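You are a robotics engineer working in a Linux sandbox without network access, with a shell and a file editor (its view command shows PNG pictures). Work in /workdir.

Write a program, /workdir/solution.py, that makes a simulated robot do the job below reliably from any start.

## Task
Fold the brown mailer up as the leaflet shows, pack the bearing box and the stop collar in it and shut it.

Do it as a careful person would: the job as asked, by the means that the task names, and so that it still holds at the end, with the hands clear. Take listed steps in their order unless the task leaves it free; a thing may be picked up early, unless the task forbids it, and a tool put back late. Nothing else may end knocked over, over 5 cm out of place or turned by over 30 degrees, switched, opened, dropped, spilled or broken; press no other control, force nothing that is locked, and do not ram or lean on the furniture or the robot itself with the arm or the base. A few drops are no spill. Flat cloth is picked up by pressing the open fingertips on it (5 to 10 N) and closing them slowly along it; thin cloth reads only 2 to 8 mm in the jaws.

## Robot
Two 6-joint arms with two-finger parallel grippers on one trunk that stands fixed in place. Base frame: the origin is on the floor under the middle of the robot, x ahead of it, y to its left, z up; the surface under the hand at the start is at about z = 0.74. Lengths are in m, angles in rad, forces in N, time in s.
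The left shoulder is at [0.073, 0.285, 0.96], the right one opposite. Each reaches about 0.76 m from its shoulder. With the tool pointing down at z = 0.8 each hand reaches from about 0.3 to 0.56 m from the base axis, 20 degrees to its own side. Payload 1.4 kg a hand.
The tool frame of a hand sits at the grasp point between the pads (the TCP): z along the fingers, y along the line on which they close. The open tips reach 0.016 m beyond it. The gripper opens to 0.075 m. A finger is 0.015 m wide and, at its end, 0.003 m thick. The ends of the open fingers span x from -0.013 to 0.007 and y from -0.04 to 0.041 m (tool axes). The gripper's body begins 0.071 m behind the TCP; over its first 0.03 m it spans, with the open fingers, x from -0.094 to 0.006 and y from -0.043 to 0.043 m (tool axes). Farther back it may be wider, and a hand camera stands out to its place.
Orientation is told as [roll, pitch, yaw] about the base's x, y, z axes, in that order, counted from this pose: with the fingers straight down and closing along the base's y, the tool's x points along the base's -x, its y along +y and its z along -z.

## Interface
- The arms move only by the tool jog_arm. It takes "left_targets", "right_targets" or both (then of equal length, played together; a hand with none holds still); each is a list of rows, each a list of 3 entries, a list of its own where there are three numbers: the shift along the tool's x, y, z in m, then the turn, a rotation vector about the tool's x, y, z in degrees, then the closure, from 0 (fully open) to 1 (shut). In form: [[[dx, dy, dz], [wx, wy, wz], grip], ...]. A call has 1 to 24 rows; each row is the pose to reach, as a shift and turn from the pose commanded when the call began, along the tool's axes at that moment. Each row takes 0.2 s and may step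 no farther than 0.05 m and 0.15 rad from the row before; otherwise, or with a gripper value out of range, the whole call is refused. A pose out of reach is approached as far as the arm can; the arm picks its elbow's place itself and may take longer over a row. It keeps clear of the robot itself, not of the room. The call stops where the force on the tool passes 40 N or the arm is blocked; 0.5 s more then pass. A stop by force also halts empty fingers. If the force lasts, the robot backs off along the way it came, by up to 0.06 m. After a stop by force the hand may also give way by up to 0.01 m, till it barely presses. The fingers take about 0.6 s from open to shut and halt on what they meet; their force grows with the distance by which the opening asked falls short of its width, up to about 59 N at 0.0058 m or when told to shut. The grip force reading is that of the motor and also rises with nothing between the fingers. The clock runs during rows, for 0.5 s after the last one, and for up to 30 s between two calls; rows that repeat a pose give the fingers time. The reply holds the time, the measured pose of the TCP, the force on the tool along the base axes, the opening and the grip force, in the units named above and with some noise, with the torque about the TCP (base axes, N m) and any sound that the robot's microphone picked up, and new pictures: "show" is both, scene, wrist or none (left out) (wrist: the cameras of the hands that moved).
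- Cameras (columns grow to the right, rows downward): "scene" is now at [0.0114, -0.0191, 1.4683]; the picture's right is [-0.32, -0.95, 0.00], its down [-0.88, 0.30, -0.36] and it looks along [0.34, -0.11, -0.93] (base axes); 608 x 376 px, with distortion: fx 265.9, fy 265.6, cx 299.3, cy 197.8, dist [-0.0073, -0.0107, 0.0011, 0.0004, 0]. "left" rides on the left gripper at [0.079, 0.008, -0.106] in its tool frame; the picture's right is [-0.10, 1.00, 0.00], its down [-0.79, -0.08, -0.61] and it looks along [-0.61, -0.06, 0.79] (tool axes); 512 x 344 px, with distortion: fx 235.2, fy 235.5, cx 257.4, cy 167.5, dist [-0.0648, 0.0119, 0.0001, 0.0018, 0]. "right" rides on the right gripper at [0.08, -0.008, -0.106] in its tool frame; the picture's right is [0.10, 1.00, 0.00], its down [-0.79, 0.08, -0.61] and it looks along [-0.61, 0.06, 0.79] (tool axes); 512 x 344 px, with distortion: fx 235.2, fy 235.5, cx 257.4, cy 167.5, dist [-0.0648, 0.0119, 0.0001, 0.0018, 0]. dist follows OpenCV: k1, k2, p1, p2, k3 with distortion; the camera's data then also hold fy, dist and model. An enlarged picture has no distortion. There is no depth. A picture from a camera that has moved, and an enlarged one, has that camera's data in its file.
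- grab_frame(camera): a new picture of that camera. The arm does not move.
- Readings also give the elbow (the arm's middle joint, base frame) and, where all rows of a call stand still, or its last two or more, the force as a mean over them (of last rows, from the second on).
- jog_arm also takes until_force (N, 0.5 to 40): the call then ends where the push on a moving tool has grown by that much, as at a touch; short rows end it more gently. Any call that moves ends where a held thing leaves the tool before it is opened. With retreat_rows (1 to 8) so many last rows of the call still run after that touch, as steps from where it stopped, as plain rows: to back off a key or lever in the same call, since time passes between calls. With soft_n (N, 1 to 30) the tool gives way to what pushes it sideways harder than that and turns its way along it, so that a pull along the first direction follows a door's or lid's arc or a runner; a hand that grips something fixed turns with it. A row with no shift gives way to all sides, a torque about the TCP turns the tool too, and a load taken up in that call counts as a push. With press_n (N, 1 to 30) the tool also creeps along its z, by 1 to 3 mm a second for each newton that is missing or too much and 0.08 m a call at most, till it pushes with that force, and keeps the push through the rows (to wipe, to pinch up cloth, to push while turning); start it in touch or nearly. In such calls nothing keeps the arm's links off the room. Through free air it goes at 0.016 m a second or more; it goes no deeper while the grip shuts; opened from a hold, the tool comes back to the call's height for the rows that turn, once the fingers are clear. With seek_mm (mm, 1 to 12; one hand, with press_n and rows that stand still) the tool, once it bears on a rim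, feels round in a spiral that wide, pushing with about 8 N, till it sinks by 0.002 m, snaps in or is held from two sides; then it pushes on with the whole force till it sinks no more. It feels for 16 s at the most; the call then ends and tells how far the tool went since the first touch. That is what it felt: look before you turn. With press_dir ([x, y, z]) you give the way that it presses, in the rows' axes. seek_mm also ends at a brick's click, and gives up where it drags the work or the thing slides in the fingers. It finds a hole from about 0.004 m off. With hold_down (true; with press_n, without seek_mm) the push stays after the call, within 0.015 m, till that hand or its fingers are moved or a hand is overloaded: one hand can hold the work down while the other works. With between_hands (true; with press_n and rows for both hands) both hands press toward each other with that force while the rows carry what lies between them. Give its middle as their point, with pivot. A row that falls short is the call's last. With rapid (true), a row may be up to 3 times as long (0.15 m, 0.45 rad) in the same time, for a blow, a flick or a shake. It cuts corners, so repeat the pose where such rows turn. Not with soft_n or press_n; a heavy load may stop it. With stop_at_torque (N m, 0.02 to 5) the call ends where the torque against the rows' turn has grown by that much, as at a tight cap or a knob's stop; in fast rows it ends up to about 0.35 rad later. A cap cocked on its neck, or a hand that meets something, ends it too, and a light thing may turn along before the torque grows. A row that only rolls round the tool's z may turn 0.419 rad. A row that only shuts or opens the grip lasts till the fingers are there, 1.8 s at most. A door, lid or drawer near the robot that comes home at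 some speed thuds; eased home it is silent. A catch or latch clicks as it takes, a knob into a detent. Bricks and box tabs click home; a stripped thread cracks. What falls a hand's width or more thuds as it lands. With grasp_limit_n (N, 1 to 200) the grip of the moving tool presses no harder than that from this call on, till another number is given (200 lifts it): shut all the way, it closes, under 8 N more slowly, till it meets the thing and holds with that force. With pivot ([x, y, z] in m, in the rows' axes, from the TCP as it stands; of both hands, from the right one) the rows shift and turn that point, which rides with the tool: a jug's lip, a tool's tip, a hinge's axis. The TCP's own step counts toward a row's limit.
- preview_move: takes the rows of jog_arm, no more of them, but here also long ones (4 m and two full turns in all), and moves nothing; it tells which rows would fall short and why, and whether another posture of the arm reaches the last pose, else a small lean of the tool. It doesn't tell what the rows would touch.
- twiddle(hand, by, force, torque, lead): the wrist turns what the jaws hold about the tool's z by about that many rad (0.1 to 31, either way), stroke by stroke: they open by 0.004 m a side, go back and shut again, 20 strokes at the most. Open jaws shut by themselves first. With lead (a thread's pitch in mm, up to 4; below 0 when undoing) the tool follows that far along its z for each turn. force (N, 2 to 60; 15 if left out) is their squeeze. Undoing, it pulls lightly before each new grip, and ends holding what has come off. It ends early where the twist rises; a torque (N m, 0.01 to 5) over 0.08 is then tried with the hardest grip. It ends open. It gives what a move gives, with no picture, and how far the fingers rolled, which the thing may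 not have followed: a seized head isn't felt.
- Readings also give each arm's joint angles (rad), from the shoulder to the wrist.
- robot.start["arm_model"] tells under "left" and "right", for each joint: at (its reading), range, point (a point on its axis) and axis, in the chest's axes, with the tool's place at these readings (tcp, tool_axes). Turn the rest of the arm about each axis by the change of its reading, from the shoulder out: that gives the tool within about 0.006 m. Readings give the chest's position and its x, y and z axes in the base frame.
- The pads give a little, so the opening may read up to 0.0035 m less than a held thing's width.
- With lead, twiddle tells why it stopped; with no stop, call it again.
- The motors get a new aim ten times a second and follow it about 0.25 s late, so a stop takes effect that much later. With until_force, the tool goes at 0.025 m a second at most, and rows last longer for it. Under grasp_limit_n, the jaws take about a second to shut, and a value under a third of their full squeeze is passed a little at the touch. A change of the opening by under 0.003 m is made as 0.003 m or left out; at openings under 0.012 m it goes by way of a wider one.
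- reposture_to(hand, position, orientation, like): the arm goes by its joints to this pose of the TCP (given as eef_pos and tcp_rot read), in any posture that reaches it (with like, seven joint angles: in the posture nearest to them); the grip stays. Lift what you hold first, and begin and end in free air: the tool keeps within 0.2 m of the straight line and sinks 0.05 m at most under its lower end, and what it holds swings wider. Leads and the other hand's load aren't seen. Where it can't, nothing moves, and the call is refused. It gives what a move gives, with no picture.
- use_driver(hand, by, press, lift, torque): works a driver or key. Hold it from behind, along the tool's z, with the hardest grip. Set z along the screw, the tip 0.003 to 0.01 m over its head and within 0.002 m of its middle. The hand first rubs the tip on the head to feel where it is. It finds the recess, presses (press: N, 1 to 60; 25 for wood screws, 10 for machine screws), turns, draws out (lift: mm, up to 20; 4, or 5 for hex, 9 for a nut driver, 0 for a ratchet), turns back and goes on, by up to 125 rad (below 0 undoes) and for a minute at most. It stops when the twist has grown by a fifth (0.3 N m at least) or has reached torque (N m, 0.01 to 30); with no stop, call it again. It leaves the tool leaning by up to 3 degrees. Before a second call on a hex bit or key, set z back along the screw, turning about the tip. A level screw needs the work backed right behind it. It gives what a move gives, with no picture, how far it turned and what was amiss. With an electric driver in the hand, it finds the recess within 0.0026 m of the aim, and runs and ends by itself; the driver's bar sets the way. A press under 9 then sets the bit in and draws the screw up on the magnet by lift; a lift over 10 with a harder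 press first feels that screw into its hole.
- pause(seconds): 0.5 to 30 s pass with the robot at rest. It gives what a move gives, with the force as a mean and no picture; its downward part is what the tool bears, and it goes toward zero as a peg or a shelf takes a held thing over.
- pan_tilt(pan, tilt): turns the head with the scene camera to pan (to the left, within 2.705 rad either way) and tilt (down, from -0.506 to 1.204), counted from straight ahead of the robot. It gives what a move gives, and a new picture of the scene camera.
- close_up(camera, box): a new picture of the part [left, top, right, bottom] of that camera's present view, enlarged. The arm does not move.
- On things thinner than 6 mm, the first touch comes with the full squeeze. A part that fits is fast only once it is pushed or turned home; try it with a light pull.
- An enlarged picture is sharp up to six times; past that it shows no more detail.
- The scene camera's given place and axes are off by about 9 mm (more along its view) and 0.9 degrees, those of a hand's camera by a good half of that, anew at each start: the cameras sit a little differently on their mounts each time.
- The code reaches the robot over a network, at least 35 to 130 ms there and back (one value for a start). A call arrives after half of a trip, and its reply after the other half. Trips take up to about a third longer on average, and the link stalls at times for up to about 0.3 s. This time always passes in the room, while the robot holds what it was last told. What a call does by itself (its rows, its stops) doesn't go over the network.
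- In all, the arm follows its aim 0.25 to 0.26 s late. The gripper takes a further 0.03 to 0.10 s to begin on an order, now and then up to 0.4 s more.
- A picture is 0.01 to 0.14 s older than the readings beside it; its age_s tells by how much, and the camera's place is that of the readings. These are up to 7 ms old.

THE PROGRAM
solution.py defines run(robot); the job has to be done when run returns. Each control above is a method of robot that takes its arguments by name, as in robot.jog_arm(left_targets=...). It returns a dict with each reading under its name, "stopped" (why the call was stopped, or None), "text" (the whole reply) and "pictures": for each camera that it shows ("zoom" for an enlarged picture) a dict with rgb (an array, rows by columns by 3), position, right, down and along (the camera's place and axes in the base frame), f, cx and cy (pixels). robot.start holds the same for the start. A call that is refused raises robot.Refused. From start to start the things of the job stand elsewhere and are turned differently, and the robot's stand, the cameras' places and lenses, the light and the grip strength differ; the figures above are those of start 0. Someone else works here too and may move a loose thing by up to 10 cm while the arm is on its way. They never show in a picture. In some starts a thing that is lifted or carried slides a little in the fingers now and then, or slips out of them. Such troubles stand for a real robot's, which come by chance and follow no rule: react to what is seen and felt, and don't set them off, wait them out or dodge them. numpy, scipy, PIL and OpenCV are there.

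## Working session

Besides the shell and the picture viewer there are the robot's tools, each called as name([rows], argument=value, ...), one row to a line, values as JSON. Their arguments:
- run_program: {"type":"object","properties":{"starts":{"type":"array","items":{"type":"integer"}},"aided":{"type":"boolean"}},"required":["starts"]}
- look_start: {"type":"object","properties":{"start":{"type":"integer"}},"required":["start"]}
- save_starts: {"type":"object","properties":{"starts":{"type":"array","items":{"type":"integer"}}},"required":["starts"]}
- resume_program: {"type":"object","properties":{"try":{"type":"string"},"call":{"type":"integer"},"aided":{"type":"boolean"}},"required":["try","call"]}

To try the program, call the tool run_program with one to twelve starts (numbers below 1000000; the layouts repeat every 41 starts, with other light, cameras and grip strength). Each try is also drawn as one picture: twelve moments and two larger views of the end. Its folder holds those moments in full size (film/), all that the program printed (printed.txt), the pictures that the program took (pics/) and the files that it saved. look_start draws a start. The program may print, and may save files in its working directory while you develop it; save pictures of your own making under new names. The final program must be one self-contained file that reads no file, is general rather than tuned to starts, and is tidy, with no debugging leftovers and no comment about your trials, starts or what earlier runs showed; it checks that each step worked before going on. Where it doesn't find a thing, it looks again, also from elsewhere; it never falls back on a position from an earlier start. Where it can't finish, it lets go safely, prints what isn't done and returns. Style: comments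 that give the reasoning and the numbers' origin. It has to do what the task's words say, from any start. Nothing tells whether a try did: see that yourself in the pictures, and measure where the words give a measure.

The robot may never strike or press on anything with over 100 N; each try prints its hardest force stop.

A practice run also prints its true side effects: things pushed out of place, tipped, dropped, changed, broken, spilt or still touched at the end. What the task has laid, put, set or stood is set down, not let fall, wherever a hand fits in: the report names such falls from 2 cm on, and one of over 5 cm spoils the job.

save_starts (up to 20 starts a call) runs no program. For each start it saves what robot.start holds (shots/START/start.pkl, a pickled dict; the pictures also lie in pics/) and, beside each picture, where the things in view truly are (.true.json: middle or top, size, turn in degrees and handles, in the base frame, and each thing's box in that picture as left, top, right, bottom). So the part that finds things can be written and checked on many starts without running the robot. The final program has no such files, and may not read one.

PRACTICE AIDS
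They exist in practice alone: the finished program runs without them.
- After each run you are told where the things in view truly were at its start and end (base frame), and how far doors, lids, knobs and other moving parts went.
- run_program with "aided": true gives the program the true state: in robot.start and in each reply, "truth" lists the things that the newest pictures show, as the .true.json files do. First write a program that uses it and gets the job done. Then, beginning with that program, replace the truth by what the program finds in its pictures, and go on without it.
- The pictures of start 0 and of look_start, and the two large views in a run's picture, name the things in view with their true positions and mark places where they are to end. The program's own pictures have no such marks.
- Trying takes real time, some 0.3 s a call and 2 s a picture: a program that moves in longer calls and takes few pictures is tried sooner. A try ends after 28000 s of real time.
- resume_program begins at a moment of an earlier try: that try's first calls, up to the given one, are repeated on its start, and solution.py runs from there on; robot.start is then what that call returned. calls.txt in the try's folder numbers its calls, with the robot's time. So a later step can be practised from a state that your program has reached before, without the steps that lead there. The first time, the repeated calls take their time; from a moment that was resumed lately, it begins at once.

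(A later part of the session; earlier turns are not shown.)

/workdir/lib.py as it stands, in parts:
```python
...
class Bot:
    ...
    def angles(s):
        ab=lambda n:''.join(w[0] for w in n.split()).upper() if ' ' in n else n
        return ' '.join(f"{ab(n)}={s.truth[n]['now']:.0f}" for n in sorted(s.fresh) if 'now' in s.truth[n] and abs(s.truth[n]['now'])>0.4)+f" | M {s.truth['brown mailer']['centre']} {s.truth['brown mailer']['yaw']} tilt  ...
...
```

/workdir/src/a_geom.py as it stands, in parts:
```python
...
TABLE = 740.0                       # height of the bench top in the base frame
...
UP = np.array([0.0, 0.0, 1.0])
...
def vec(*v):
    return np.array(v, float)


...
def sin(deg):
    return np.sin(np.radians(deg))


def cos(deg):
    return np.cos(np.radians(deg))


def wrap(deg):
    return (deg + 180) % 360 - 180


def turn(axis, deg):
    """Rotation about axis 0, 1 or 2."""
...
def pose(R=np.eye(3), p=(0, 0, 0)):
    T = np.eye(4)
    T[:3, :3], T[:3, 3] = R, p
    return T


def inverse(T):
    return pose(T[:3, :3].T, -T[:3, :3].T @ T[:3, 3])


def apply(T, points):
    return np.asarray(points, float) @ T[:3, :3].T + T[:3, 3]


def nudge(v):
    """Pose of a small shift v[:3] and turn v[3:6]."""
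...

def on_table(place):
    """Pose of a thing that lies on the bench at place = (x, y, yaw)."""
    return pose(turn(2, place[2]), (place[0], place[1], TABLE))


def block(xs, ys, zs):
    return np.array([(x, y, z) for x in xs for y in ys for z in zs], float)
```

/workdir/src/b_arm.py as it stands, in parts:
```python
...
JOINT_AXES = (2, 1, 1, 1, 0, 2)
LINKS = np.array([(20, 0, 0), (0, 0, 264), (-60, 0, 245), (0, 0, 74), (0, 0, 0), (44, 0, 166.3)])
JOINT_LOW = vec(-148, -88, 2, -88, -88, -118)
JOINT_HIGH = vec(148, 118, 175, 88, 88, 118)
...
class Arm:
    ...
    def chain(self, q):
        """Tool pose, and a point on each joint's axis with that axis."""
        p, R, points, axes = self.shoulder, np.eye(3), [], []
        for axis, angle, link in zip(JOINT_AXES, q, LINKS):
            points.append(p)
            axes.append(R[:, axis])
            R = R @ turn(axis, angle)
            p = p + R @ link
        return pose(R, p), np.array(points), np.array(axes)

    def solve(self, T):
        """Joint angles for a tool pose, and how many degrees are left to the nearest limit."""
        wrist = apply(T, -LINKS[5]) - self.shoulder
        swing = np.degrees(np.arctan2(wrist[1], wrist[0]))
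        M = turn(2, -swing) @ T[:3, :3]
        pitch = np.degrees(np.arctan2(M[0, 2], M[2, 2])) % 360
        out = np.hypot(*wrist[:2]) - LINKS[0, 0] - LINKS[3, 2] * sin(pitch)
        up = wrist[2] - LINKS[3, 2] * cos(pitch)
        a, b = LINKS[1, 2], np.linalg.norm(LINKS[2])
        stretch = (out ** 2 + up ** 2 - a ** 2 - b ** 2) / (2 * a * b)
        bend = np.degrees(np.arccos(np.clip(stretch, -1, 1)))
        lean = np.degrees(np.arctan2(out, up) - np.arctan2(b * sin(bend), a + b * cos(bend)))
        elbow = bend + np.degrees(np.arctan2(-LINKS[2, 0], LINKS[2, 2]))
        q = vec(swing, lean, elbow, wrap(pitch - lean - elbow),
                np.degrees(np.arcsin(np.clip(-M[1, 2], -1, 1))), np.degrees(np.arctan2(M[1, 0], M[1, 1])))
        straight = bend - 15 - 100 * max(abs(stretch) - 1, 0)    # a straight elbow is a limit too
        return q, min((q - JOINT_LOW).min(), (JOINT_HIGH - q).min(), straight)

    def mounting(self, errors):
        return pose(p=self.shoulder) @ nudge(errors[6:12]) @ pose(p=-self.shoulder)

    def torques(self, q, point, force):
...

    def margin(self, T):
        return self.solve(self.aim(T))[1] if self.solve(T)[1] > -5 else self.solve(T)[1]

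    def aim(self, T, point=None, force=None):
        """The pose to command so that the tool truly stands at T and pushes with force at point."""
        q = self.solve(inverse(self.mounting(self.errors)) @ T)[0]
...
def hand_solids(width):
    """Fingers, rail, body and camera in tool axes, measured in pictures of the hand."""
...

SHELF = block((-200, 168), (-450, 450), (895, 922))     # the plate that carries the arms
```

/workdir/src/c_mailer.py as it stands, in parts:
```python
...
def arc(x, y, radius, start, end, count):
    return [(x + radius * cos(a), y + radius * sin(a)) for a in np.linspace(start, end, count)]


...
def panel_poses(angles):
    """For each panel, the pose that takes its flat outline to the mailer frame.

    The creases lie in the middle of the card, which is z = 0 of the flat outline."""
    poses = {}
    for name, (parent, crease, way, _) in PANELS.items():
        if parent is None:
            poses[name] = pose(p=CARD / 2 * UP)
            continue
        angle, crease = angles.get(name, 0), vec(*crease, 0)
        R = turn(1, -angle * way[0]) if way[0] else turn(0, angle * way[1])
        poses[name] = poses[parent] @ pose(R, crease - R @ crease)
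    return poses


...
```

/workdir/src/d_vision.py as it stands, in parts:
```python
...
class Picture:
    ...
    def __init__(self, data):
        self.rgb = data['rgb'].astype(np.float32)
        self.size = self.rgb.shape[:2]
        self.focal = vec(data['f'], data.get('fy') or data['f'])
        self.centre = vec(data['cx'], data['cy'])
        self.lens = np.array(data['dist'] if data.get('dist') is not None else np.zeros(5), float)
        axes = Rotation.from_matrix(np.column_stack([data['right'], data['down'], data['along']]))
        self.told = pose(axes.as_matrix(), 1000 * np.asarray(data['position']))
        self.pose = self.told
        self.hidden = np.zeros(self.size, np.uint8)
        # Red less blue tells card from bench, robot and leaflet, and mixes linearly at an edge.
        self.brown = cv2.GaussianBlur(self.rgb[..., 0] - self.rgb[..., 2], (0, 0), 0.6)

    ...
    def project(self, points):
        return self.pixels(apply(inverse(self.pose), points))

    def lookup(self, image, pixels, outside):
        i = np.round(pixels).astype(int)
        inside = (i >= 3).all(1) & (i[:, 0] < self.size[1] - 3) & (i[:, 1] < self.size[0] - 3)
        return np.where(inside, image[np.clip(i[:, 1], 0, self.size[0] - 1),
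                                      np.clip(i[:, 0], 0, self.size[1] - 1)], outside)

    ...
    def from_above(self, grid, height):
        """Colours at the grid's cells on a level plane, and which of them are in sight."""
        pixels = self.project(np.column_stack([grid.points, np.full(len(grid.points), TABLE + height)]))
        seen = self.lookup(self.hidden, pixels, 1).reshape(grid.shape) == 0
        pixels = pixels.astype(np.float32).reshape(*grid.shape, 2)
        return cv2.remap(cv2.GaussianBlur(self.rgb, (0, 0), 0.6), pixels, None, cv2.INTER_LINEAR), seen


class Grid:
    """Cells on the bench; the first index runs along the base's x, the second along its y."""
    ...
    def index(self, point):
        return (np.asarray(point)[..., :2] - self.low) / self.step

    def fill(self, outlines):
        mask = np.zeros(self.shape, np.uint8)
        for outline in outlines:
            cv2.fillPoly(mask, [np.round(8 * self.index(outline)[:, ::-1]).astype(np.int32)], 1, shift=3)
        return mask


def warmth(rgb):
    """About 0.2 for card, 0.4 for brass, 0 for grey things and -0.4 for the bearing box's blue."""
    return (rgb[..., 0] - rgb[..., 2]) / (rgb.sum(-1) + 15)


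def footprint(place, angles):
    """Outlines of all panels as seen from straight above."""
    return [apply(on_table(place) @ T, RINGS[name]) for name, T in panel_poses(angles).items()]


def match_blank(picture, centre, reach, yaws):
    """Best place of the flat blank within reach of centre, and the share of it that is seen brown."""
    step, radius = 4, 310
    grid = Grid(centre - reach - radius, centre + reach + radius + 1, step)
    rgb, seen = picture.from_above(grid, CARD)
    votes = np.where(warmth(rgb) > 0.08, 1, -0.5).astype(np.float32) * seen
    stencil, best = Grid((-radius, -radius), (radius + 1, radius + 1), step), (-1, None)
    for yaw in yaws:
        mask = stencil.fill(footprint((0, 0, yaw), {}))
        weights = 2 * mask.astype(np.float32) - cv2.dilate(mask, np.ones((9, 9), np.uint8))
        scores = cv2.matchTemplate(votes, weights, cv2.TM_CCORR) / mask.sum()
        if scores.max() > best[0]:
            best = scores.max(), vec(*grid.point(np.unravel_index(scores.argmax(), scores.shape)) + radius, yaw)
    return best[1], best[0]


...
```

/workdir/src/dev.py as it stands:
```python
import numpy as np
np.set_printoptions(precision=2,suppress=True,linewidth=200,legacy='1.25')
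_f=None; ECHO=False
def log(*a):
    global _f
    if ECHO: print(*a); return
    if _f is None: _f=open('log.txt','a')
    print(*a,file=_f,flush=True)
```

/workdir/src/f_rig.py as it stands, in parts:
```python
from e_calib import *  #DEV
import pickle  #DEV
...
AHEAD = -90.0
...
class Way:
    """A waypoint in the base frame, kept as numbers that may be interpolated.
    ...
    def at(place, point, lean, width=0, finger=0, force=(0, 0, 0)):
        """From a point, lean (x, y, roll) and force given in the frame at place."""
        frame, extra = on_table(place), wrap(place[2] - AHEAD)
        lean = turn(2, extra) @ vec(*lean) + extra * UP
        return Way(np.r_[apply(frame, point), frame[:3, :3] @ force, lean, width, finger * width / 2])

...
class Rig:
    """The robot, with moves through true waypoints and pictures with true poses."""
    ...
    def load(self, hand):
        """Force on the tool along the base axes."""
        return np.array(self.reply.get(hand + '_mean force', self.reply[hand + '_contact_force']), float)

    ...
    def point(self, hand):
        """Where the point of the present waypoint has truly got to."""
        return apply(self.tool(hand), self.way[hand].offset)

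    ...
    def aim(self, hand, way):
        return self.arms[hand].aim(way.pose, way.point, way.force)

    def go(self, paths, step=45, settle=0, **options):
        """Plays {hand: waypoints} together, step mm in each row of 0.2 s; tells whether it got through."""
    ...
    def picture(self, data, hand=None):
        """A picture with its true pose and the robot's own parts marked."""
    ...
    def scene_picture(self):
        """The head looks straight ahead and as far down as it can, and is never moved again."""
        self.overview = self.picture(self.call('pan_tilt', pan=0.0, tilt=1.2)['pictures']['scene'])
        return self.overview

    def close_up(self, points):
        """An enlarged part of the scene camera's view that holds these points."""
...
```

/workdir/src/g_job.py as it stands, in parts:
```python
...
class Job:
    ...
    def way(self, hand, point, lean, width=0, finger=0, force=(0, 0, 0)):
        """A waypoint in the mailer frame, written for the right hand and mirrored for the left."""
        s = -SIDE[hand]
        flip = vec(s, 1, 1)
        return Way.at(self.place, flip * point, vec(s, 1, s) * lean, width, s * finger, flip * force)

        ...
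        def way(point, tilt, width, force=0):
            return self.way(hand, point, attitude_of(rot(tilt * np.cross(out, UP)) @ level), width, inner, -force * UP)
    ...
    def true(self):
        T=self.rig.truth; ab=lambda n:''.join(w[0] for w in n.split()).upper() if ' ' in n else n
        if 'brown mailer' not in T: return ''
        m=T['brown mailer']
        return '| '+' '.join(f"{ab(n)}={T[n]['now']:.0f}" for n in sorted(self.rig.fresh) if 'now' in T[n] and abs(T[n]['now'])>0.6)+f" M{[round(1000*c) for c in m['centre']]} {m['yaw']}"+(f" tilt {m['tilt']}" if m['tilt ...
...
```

```bash
cd /workdir; python3 - <<'E'
s=open('src/b_arm.py').read()
a=s.index("    def solve("); b=s.index("    def mounting(")
s=s[:a]+'''    def solve(self, T):
        """Joint angles for tool poses (one or many), and the degrees left to the nearest limit."""
        R = T[..., :3, :3]
        x, y, z = np.moveaxis(T[..., :3, 3] - R @ LINKS[5] - self.shoulder, -1, 0)
        swing = angle(y, x)
        c, s = cos(swing)[..., None], sin(swing)[..., None]
        ahead, aside = c * R[..., 0, :] + s * R[..., 1, :], c * R[..., 1, :] - s * R[..., 0, :]
        pitch = angle(ahead[..., 2], R[..., 2, 2]) % 360
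        out = np.hypot(x, y) - LINKS[0, 0] - LINKS[3, 2] * sin(pitch)
        up = z - LINKS[3, 2] * cos(pitch)
        a, b = LINKS[1, 2], np.linalg.norm(LINKS[2])
        stretch = (out ** 2 + up ** 2 - a ** 2 - b ** 2) / (2 * a * b)
        bend = np.degrees(np.arccos(np.clip(stretch, -1, 1)))
        lean = angle(out, up) - angle(b * sin(bend), a + b * cos(bend))
        elbow = bend + angle(-LINKS[2, 0], LINKS[2, 2])
        q = np.stack([swing, lean, elbow, wrap(pitch - lean - elbow),
                      np.degrees(np.arcsin(np.clip(-aside[..., 2], -1, 1))), angle(aside[..., 0], aside[..., 1])], -1)
        straight = bend - 15 - 100 * np.maximum(abs(stretch) - 1, 0)    # a straight elbow is a limit too
        return q, np.minimum(np.minimum(q - JOINT_LOW, JOINT_HIGH - q).min(-1), straight)

'''+s[b:]
s=s.replace('''    def margin(self, T):
        return self.solve(self.aim(T))[1] if self.solve(T)[1] > -5 else self.solve(T)[1]
''','''    def margin(self, T):
        q, left = self.solve(inverse(self.mounting(self.errors)) @ T)
        q = q - self.errors[:6]
        return np.minimum(left, np.minimum(q - JOINT_LOW, JOINT_HIGH - q).min(-1))
''')
s=s.replace("for axis, angle, link in zip(JOINT_AXES, q, LINKS):","for axis, joint, link in zip(JOINT_AXES, q, LINKS):").replace("R = R @ turn(axis, angle)","R = R @ turn(axis, joint)")
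s=s.replace('''

SHELF = block''','''

def hand_points(width):
    """Corners of the hand's parts and of the wrist, and points between them, for clearance tests."""
    parts = hand_solids(width)[3::4] + hand_solids(width)[8:]
    parts.append(block((-42, 42), (-42, 42), (-42, 42)) - LINKS[5])
    return np.unique(np.vstack([((part[:, None] + part[None]) / 2).reshape(-1, 3) for part in parts]), axis=0)


SHELF = block''')
open('src/b_arm.py','w').write(s)
s=open('src/a_geom.py').read()
s=s.replace('''def wrap(''','''def angle(y, x):
    return np.degrees(np.arctan2(y, x))


def wrap(''')
s=s.replace('''def apply(T, points):
    return np.asarray(points, float) @ T[:3, :3].T + T[:3, 3]
''','''def apply(T, points):
    """Points taken through a pose, or through each of many poses."""
    points = np.asarray(points, float)
    return points @ np.swapaxes(T[..., :3, :3], -1, -2) + (T[..., None, :3, 3] if points.ndim > 1 else T[..., :3, 3])
''')
s=s.replace('''def on_table(place):
    """Pose of a thing that lies on the bench at place = (x, y, yaw)."""
    return pose(turn(2, place[2]), (place[0], place[1], TABLE))
''','''def on_table(place):
    """Pose of a thing that lies on the bench at place = (x, y, yaw), or of many."""
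    x, y, yaw = np.moveaxis(np.asarray(place, float), -1, 0)
    T = np.tile(pose(p=TABLE * UP), x.shape + (1, 1))
    T[..., 0, 0] = T[..., 1, 1] = cos(yaw)
    T[..., 1, 0], T[..., 0, 1], T[..., 0, 3], T[..., 1, 3] = sin(yaw), -sin(yaw), x, y
    return T
''')
open('src/a_geom.py','w').write(s)
s=open('src/c_mailer.py').read()
s=s.replace('''        angle, crease = angles.get(name, 0), vec(*crease, 0)
        R = turn(1, -angle * way[0]) if way[0] else turn(0, angle * way[1])''','''        fold, crease = angles.get(name, 0), vec(*crease, 0)
        R = turn(1, -fold * way[0]) if way[0] else turn(0, fold * way[1])''')
open('src/c_mailer.py','w').write(s)
s=open('src/d_vision.py').read()
s=s.replace('''        self.rgb = data['rgb'].astype(np.float32)
''','''        rgb = data['rgb'].astype(np.float32)
        greys = rgb[::4, ::4][abs(warmth(rgb[::4, ::4])) < 0.08]
        grey = np.median(greys, 0) + 1 if len(greys) > 300 else np.ones(3, np.float32)
        self.rgb = rgb * (grey.mean() / grey)       # takes out the camera's colour cast
''')
s=s.replace('''    def fill(self, outlines):''','''    def lookup(self, image, points):
        i = np.clip(np.round(self.index(points)).astype(int), 0, np.array(self.shape) - 1)
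        return image[i[..., 0], i[..., 1]]

    def distance(self, mask):
        """How far each cell lies outside the mask; below zero inside it."""
        mask = (mask > 0).astype(np.uint8)
        return self.step * (cv2.distanceTransform(1 - mask, cv2.DIST_L2, 5) - cv2.distanceTransform(mask, cv2.DIST_L2, 5))

    def fill(self, outlines):''')
s=s.replace("About 0.2 for card, 0.4 for brass, 0 for grey things and -0.4 for","About 0.15 for card, 0.45 for brass, 0 for grey things and -0.35 for")
s=s.replace("    grid = Grid(centre - reach - radius","    grid = Grid(centre - reach - radius")
open('src/d_vision.py','w').write(s)
E
cat > src/e_bench.py <<'E'
from e_calib import *  #DEV


# ---------------------------------------------------------------- the bench and the goods

def opened(mask, size):
    return cv2.morphologyEx(mask.astype(np.uint8), cv2.MORPH_OPEN, np.ones((size, size), np.uint8))


def largest_hull(mask):
    """The convex hull of the largest patch of a mask, as a mask."""
    hull = np.zeros(mask.shape, np.uint8)
    patches, _ = cv2.findContours(mask, cv2.RETR_EXTERNAL, cv2.CHAIN_APPROX_SIMPLE)
    if patches:
        cv2.fillConvexPoly(hull, cv2.convexHull(max(patches, key=cv2.contourArea)), 1)
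    return hull


class Bench:
    """Maps of how far each spot lies inside the bench top and away from the leaflet.

    The top is the large dark patch round the blank. Floor and wall are over twice as bright,
    and the leaflet, which stands within the top's outline, is four times as bright."""

    def __init__(self, picture, place):
        self.grid = Grid((0, -900), (1100, 900), 4)
        rgb, seen = picture.from_above(self.grid, 0)
        blank = self.grid.distance(self.grid.fill(footprint(place, {})))
        light = rgb.sum(-1) / np.median(rgb.sum(-1)[seen & (blank > 20) & (blank < 80)])
        dark = seen & (light < 1.6) & (abs(warmth(rgb)) < 0.12)
        top = largest_hull(opened(dark | (blank < 20), 13))         # legs and rails are under 52 mm thick
        self.inside = -self.grid.distance(top) - 12                 # the top's front face shows 12 mm wide
        leaflet = largest_hull(opened(seen & (light > 2.8) & (blank > 8) & (self.inside > 8), 3))
        self.from_leaflet = self.grid.distance(leaflet)

    def margin(self, points):
        return self.grid.lookup(self.inside, points)

    def leaflet_gap(self, points):
        return self.grid.lookup(self.from_leaflet, points)


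class Item:
    """One of the two goods: its shape, its tint in a picture and where it was last seen."""

    def __init__(self, name, rim, height, tint, squeeze):
        self.name, self.tint, self.squeeze = name, tint, squeeze
        self.corners = np.array([(x, y, z) for x, y in rim for z in (0, height)], float)
        self.height, self.width = height, 2 * self.corners[:, 0].max()
        self.round = len(rim) > 4
        self.place = None

    def tinted(self, rgb):
        """Half the item's own warmth keeps clear of both card and bench."""
        return warmth(rgb) / self.tint > 0.55

    def spot(self, picture, bench, around=None, reach=130):
        """Rough place of the patch that has the item's tint and about its size, or None."""
        grid = Grid((100, -700), (800, 700), 3) if around is None else Grid(around[:2] - reach, around[:2] + reach, 2)
        rgb, seen = picture.from_above(grid, 0.7 * self.height)
        likely = (bench.leaflet_gap(grid.points) > 0) & (bench.margin(grid.points) > -70)
        mask = opened(self.tinted(rgb) & seen & likely.reshape(grid.shape), 2)
        _, _, boxes, middles = cv2.connectedComponentsWithStats(cv2.dilate(mask, np.ones((3, 3), np.uint8)))
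        fitting = [(box[4], k) for k, box in enumerate(boxes) if k and
                   box[4] * grid.step ** 2 > 300 and max(box[2:4]) * grid.step < 2 * self.width]
        return grid.point(middles[max(fitting)[1]][::-1]) if fitting else None

    def fit(self, picture, spot, floor=0):
        """Exact place of the item near spot, or None if the patch there has not its outline.

        The patch's extent in 36 directions is compared with that of the item's shape; directions
        in which the robot or the picture's edge cuts it off are left out."""
        def shape(place):
            return picture.project(apply(on_table(place), self.corners + floor * UP))

        near = np.zeros(picture.size, np.uint8)
        region = picture.project(block((-60, 60), (-60, 60), (0, self.height)) + (*spot[:2], TABLE))
        cv2.fillConvexPoly(near, cv2.convexHull(region.astype(np.int32)), 1)
        rgb = cv2.GaussianBlur(picture.rgb, (0, 0), 1)
        own = self.tinted(rgb) & (near > 0) & (picture.hidden == 0)
        if own.sum() < 40:
            return None
        if not self.round:      # half of the box's top is a white label, twice as bright as its blue
            white = (rgb.min(-1) > 0.95 * np.median(rgb[own].max(-1))) & (abs(warmth(rgb)) < 0.07)
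            own |= white & (near > 0) & (picture.hidden == 0)
        pixels = np.argwhere(largest_hull(opened(own, 2)))[:, ::-1].astype(float)
        if len(pixels) < 40:
            return None
        ways = np.array([(cos(a), sin(a)) for a in range(0, 360, 10)])
        extent, ends = (pixels @ ways.T).max(0), pixels[(pixels @ ways.T).argmax(0)]
        free = np.all([picture.lookup(picture.hidden, ends + 3 * way, 1) == 0 for way in ways[::4]], 0)
        if free.sum() < 14:
            return None
        scale = np.ptp(shape((*spot[:2], 0)) @ ways.T, axis=0).min() / self.width      # pixels to the mm

        def misfit(place):
            return ((shape(place) @ ways.T).max(0) - extent)[free] / scale

        best = min((least_squares(misfit, (*spot[:2], yaw), loss='soft_l1', max_nfev=25)
                    for yaw in ((0,) if self.round else (0, 30, 60))), key=lambda result: result.cost)
        miss = np.percentile(abs(best.fun), 80)
        log('  item', self.name, best.x.round(1), 'miss', round(miss, 1), free.sum())  #DEV
        return best.x if miss < 2 + 1.5 / scale else None


def goods():
    """Sizes as measured in pictures. The carton is gripped gently, the heavy brass ring firmly."""
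    return [Item('bearing box', [(27, 27), (-27, 27), (-27, -27), (27, -27)], 18, -0.33, 14),
            Item('stop collar', arc(0, 0, 22, 0, 345, 24), 17, 0.45, 25)]
E
sed -i 's/from e_calib import \*  #DEV/from e_bench import *  #DEV/' src/f_rig.py
cat > t_item.py <<'E'
import sys,pickle,json,time; sys.path.insert(0,'/workdir/src')
from f_rig import *
import dev; dev.ECHO=True
class Rb: pass
P=pickle.load(open('runs/027_start17/P.pkl','rb')); b=Bench(P[0],vec(408,-1,-92.5)); I=goods()
for it,ps in zip(I,(P[1:3],P[3:5])):
    s=it.spot(P[0],b); print(s); it.fit(P[0],s)
    for p in ps: s2=it.spot(p,b,s); print(s2); it.fit(p,s2)
ims=[]
import e_bench; e_bench.log=lambda *a:0
for n in range(20):
    r=Rb(); r.start=pickle.load(open(f'shots/{n}/start.pkl','rb')); rig=Rig(r); p=rig.picture(r.start['pictures']['scene']); T={t['name']:t for t in json.load(open(f'shots/{n}/pics/000_scene.true.json'))['things']}
    m=T['brown mailer']; pl,_=match_blank(p,1000*vec(*m['centre'][:2]),30,[m['yaw']]); b=Bench(p,pl); out=f"{n} M{pl.round()}"
    for it in I:
        s=it.spot(p,b); f=None if s is None else it.fit(p,s); t=T.get(it.name)
        out+=f" | {t and (1000*vec(*t['centre'][:2])).round()} "+('NOSPOT' if s is None else 'NOFIT' if f is None else f"{(f-vec(*1000*vec(*t['centre'][:2]),t['yaw'])+(0,0,45))%(1e4,1e4,90)-(0,0,45) if 0 else (f[:2]-1000*vec(*t['centre'][:2])).round()} {0 if it.round else round((f[2]-t['yaw']+45)%90-45)}")
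    print(out)
    rgb,seen=p.from_above(b.grid,0); im=(255*(np.clip(rgb,0,255)*(.4+.6*seen[...,None])/255)**.55).astype(np.uint8); im[abs(b.inside)<4]=(0,255,0); im[abs(b.from_leaflet)<=4]=(255,0,0); ims.append(im[::-1,::-1,::-1][20:,40:-40])
cv2.imwrite('v/m.png',np.vstack([np.hstack(ims[i:i+4]) for i in range(0,len(ims),4)]))
E
time python3 t_item.py
```

```text
[529.67 231.8 ]
  item bearing box [533.1 222.4  44. ] miss 4.2 36
[527.78 227.67]
  item bearing box [534.9 222.6  45.5] miss 0.9 36
[531.71 235.61]
  item bearing box [540.3 226.8  45.5] miss 1.1 36
[ 532.7  -229.21]
  item stop collar [ 546.8 -240.5   53.8] miss 18.1 36
[ 533.93 -232.59]
  item stop collar [ 533.4 -235.7    9.6] miss 1.4 36
[ 536.19 -233.67]
  item stop collar [ 537.4 -234.5  -30.4] miss 2.2 36
0 M[346. -89. -21.] | [224. 201.] NOFIT | [ 279. -403.] NOFIT
1 M[ 294.  -24. -105.] | [327. 300.] NOFIT | [ 461. -359.] [  7. -11.] 0
2 M[ 299.  -69. -122.] | [292. 217.] NOFIT | [ 341. -411.] NOFIT
3 M[ 420.    6. -102.] | [530. 283.] NOSPOT | [ 351. -250.] NOFIT
4 M[ 368. -131.   38.] | [399. 260.] NOSPOT | [ 259. -421.] NOSPOT
5 M[ 254.   16. -114.] | [200. 354.] NOSPOT | [ 353. -400.] [ -0. -16.] 0
6 M[474. -58. -77.] | [560. 208.] NOFIT | [ 616. -388.] NOSPOT
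7 M[ 326. -183. -106.] | [233. 237.] NOFIT | [ 466. -489.] [  8. -11.] 0
8 M[ 390. -194.  -69.] | [391. 217.] NOFIT | [ 550. -389.] NOFIT
9 M[328.   2. -96.] | [442. 244.] NOFIT | [ 455. -201.] NOFIT
10 M[ 394. -181.  -63.] | [382. 179.] NOSPOT | [ 410. -451.] NOFIT
11 M[ 363. -131. -114.] | [504. 157.] [-3. 15.] 1 | [ 347. -423.] NOFIT
12 M[ 312. -170. -148.] | [252.  66.] NOSPOT | [ 250. -473.] NOSPOT
13 M[480. -54. -48.] | [405. 270.] NOSPOT | [ 517. -263.] NOFIT
14 M[555. -17. 137.] | [402. 220.] [17. -7.] 2 | [ 383. -338.] [ 8. -3.] 0
15 M[ 265. -126.  -60.] | [312. 119.] [ -1. -10.] 0 | [ 243. -358.] [ -2. -12.] 0
16 M[467.  25. -65.] | [530. 336.] NOFIT | [ 475. -233.] NOFIT
17 M[ 430.  -54. -105.] | [534. 222.] [9. 1.] 1 | [ 528. -239.] NOFIT
18 M[406. -56. -75.] | [478. 237.] NOFIT | [ 357. -361.] NOFIT
19 M[ 446.   11. -118.] | [379. 386.] NOSPOT | [ 551. -345.] NOFIT/workdir/src/d_vision.py:81: RuntimeWarning: overflow encountered in multiply
  return self.step * (cv2.distanceTransform(1 - mask, cv2.DIST_L2, 5) - cv2.distanceTransform(mask, cv2.DIST_L2, 5))

real	0m4.113s
user	0m7.285s
sys	0m0.253s
```

View /workdir/v/m.png

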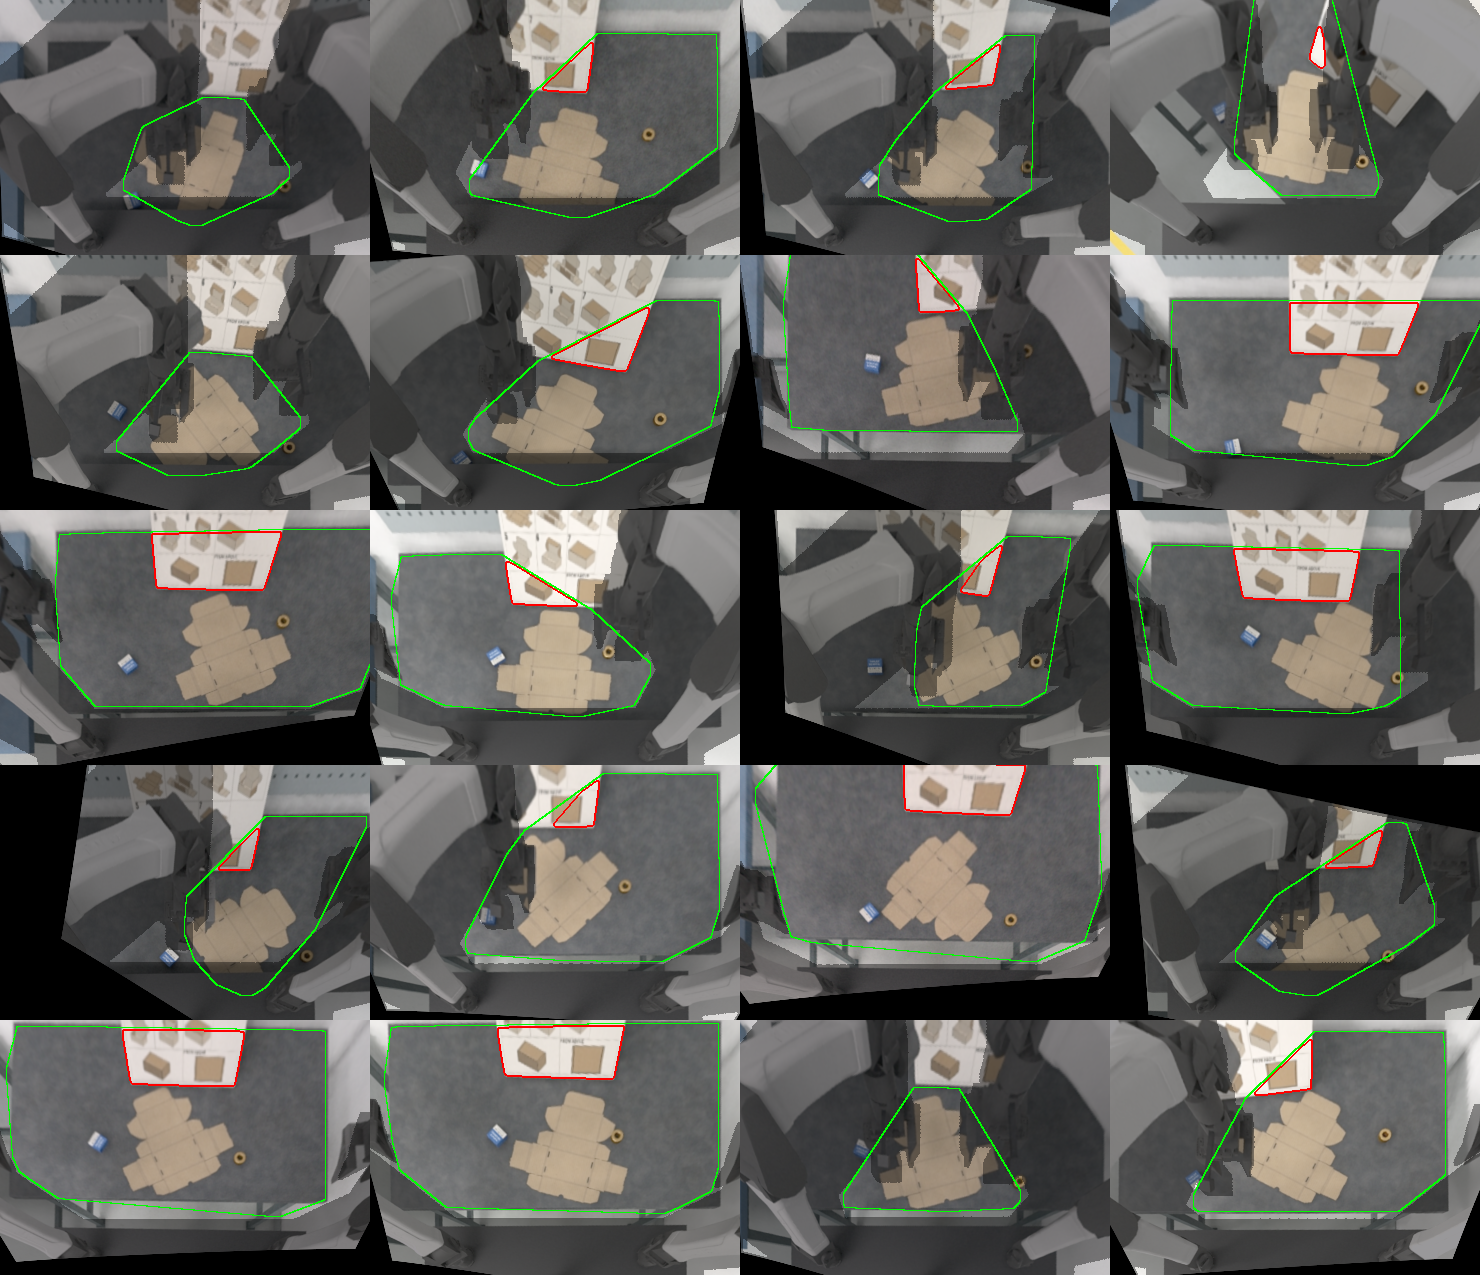

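```bash
cd /workdir; cat > solution.py <<'E'
import sys; sys.path.insert(0,'/workdir/src')
from g_job import *
def run(robot):
    j=Job(robot); rig=j.rig
    log({h:rig.way[h].numbers.round() for h in SIDE})
    rig.go({h:[Way.at((0,0,AHEAD),(-420*SIDE[h],340,230),(0,0,0),75),Way.at((0,0,AHEAD),(-610*SIDE[h],230,260),(0,0,50*SIDE[h]),75)] for h in SIDE})
    P=[rig.scene_picture()]
    for n in ('bearing box','stop collar'):
        if n in rig.truth: P.append(rig.close_up(1000*np.array(rig.truth[n]['centre'])+block((-60,60),(-60,60),(0,))))
    pickle.dump((P,rig.truth),open('P.pkl','wb'))
    robot.pan_tilt(pan=2.5,tilt=-0.5)
E
```

```text
(no output)
```

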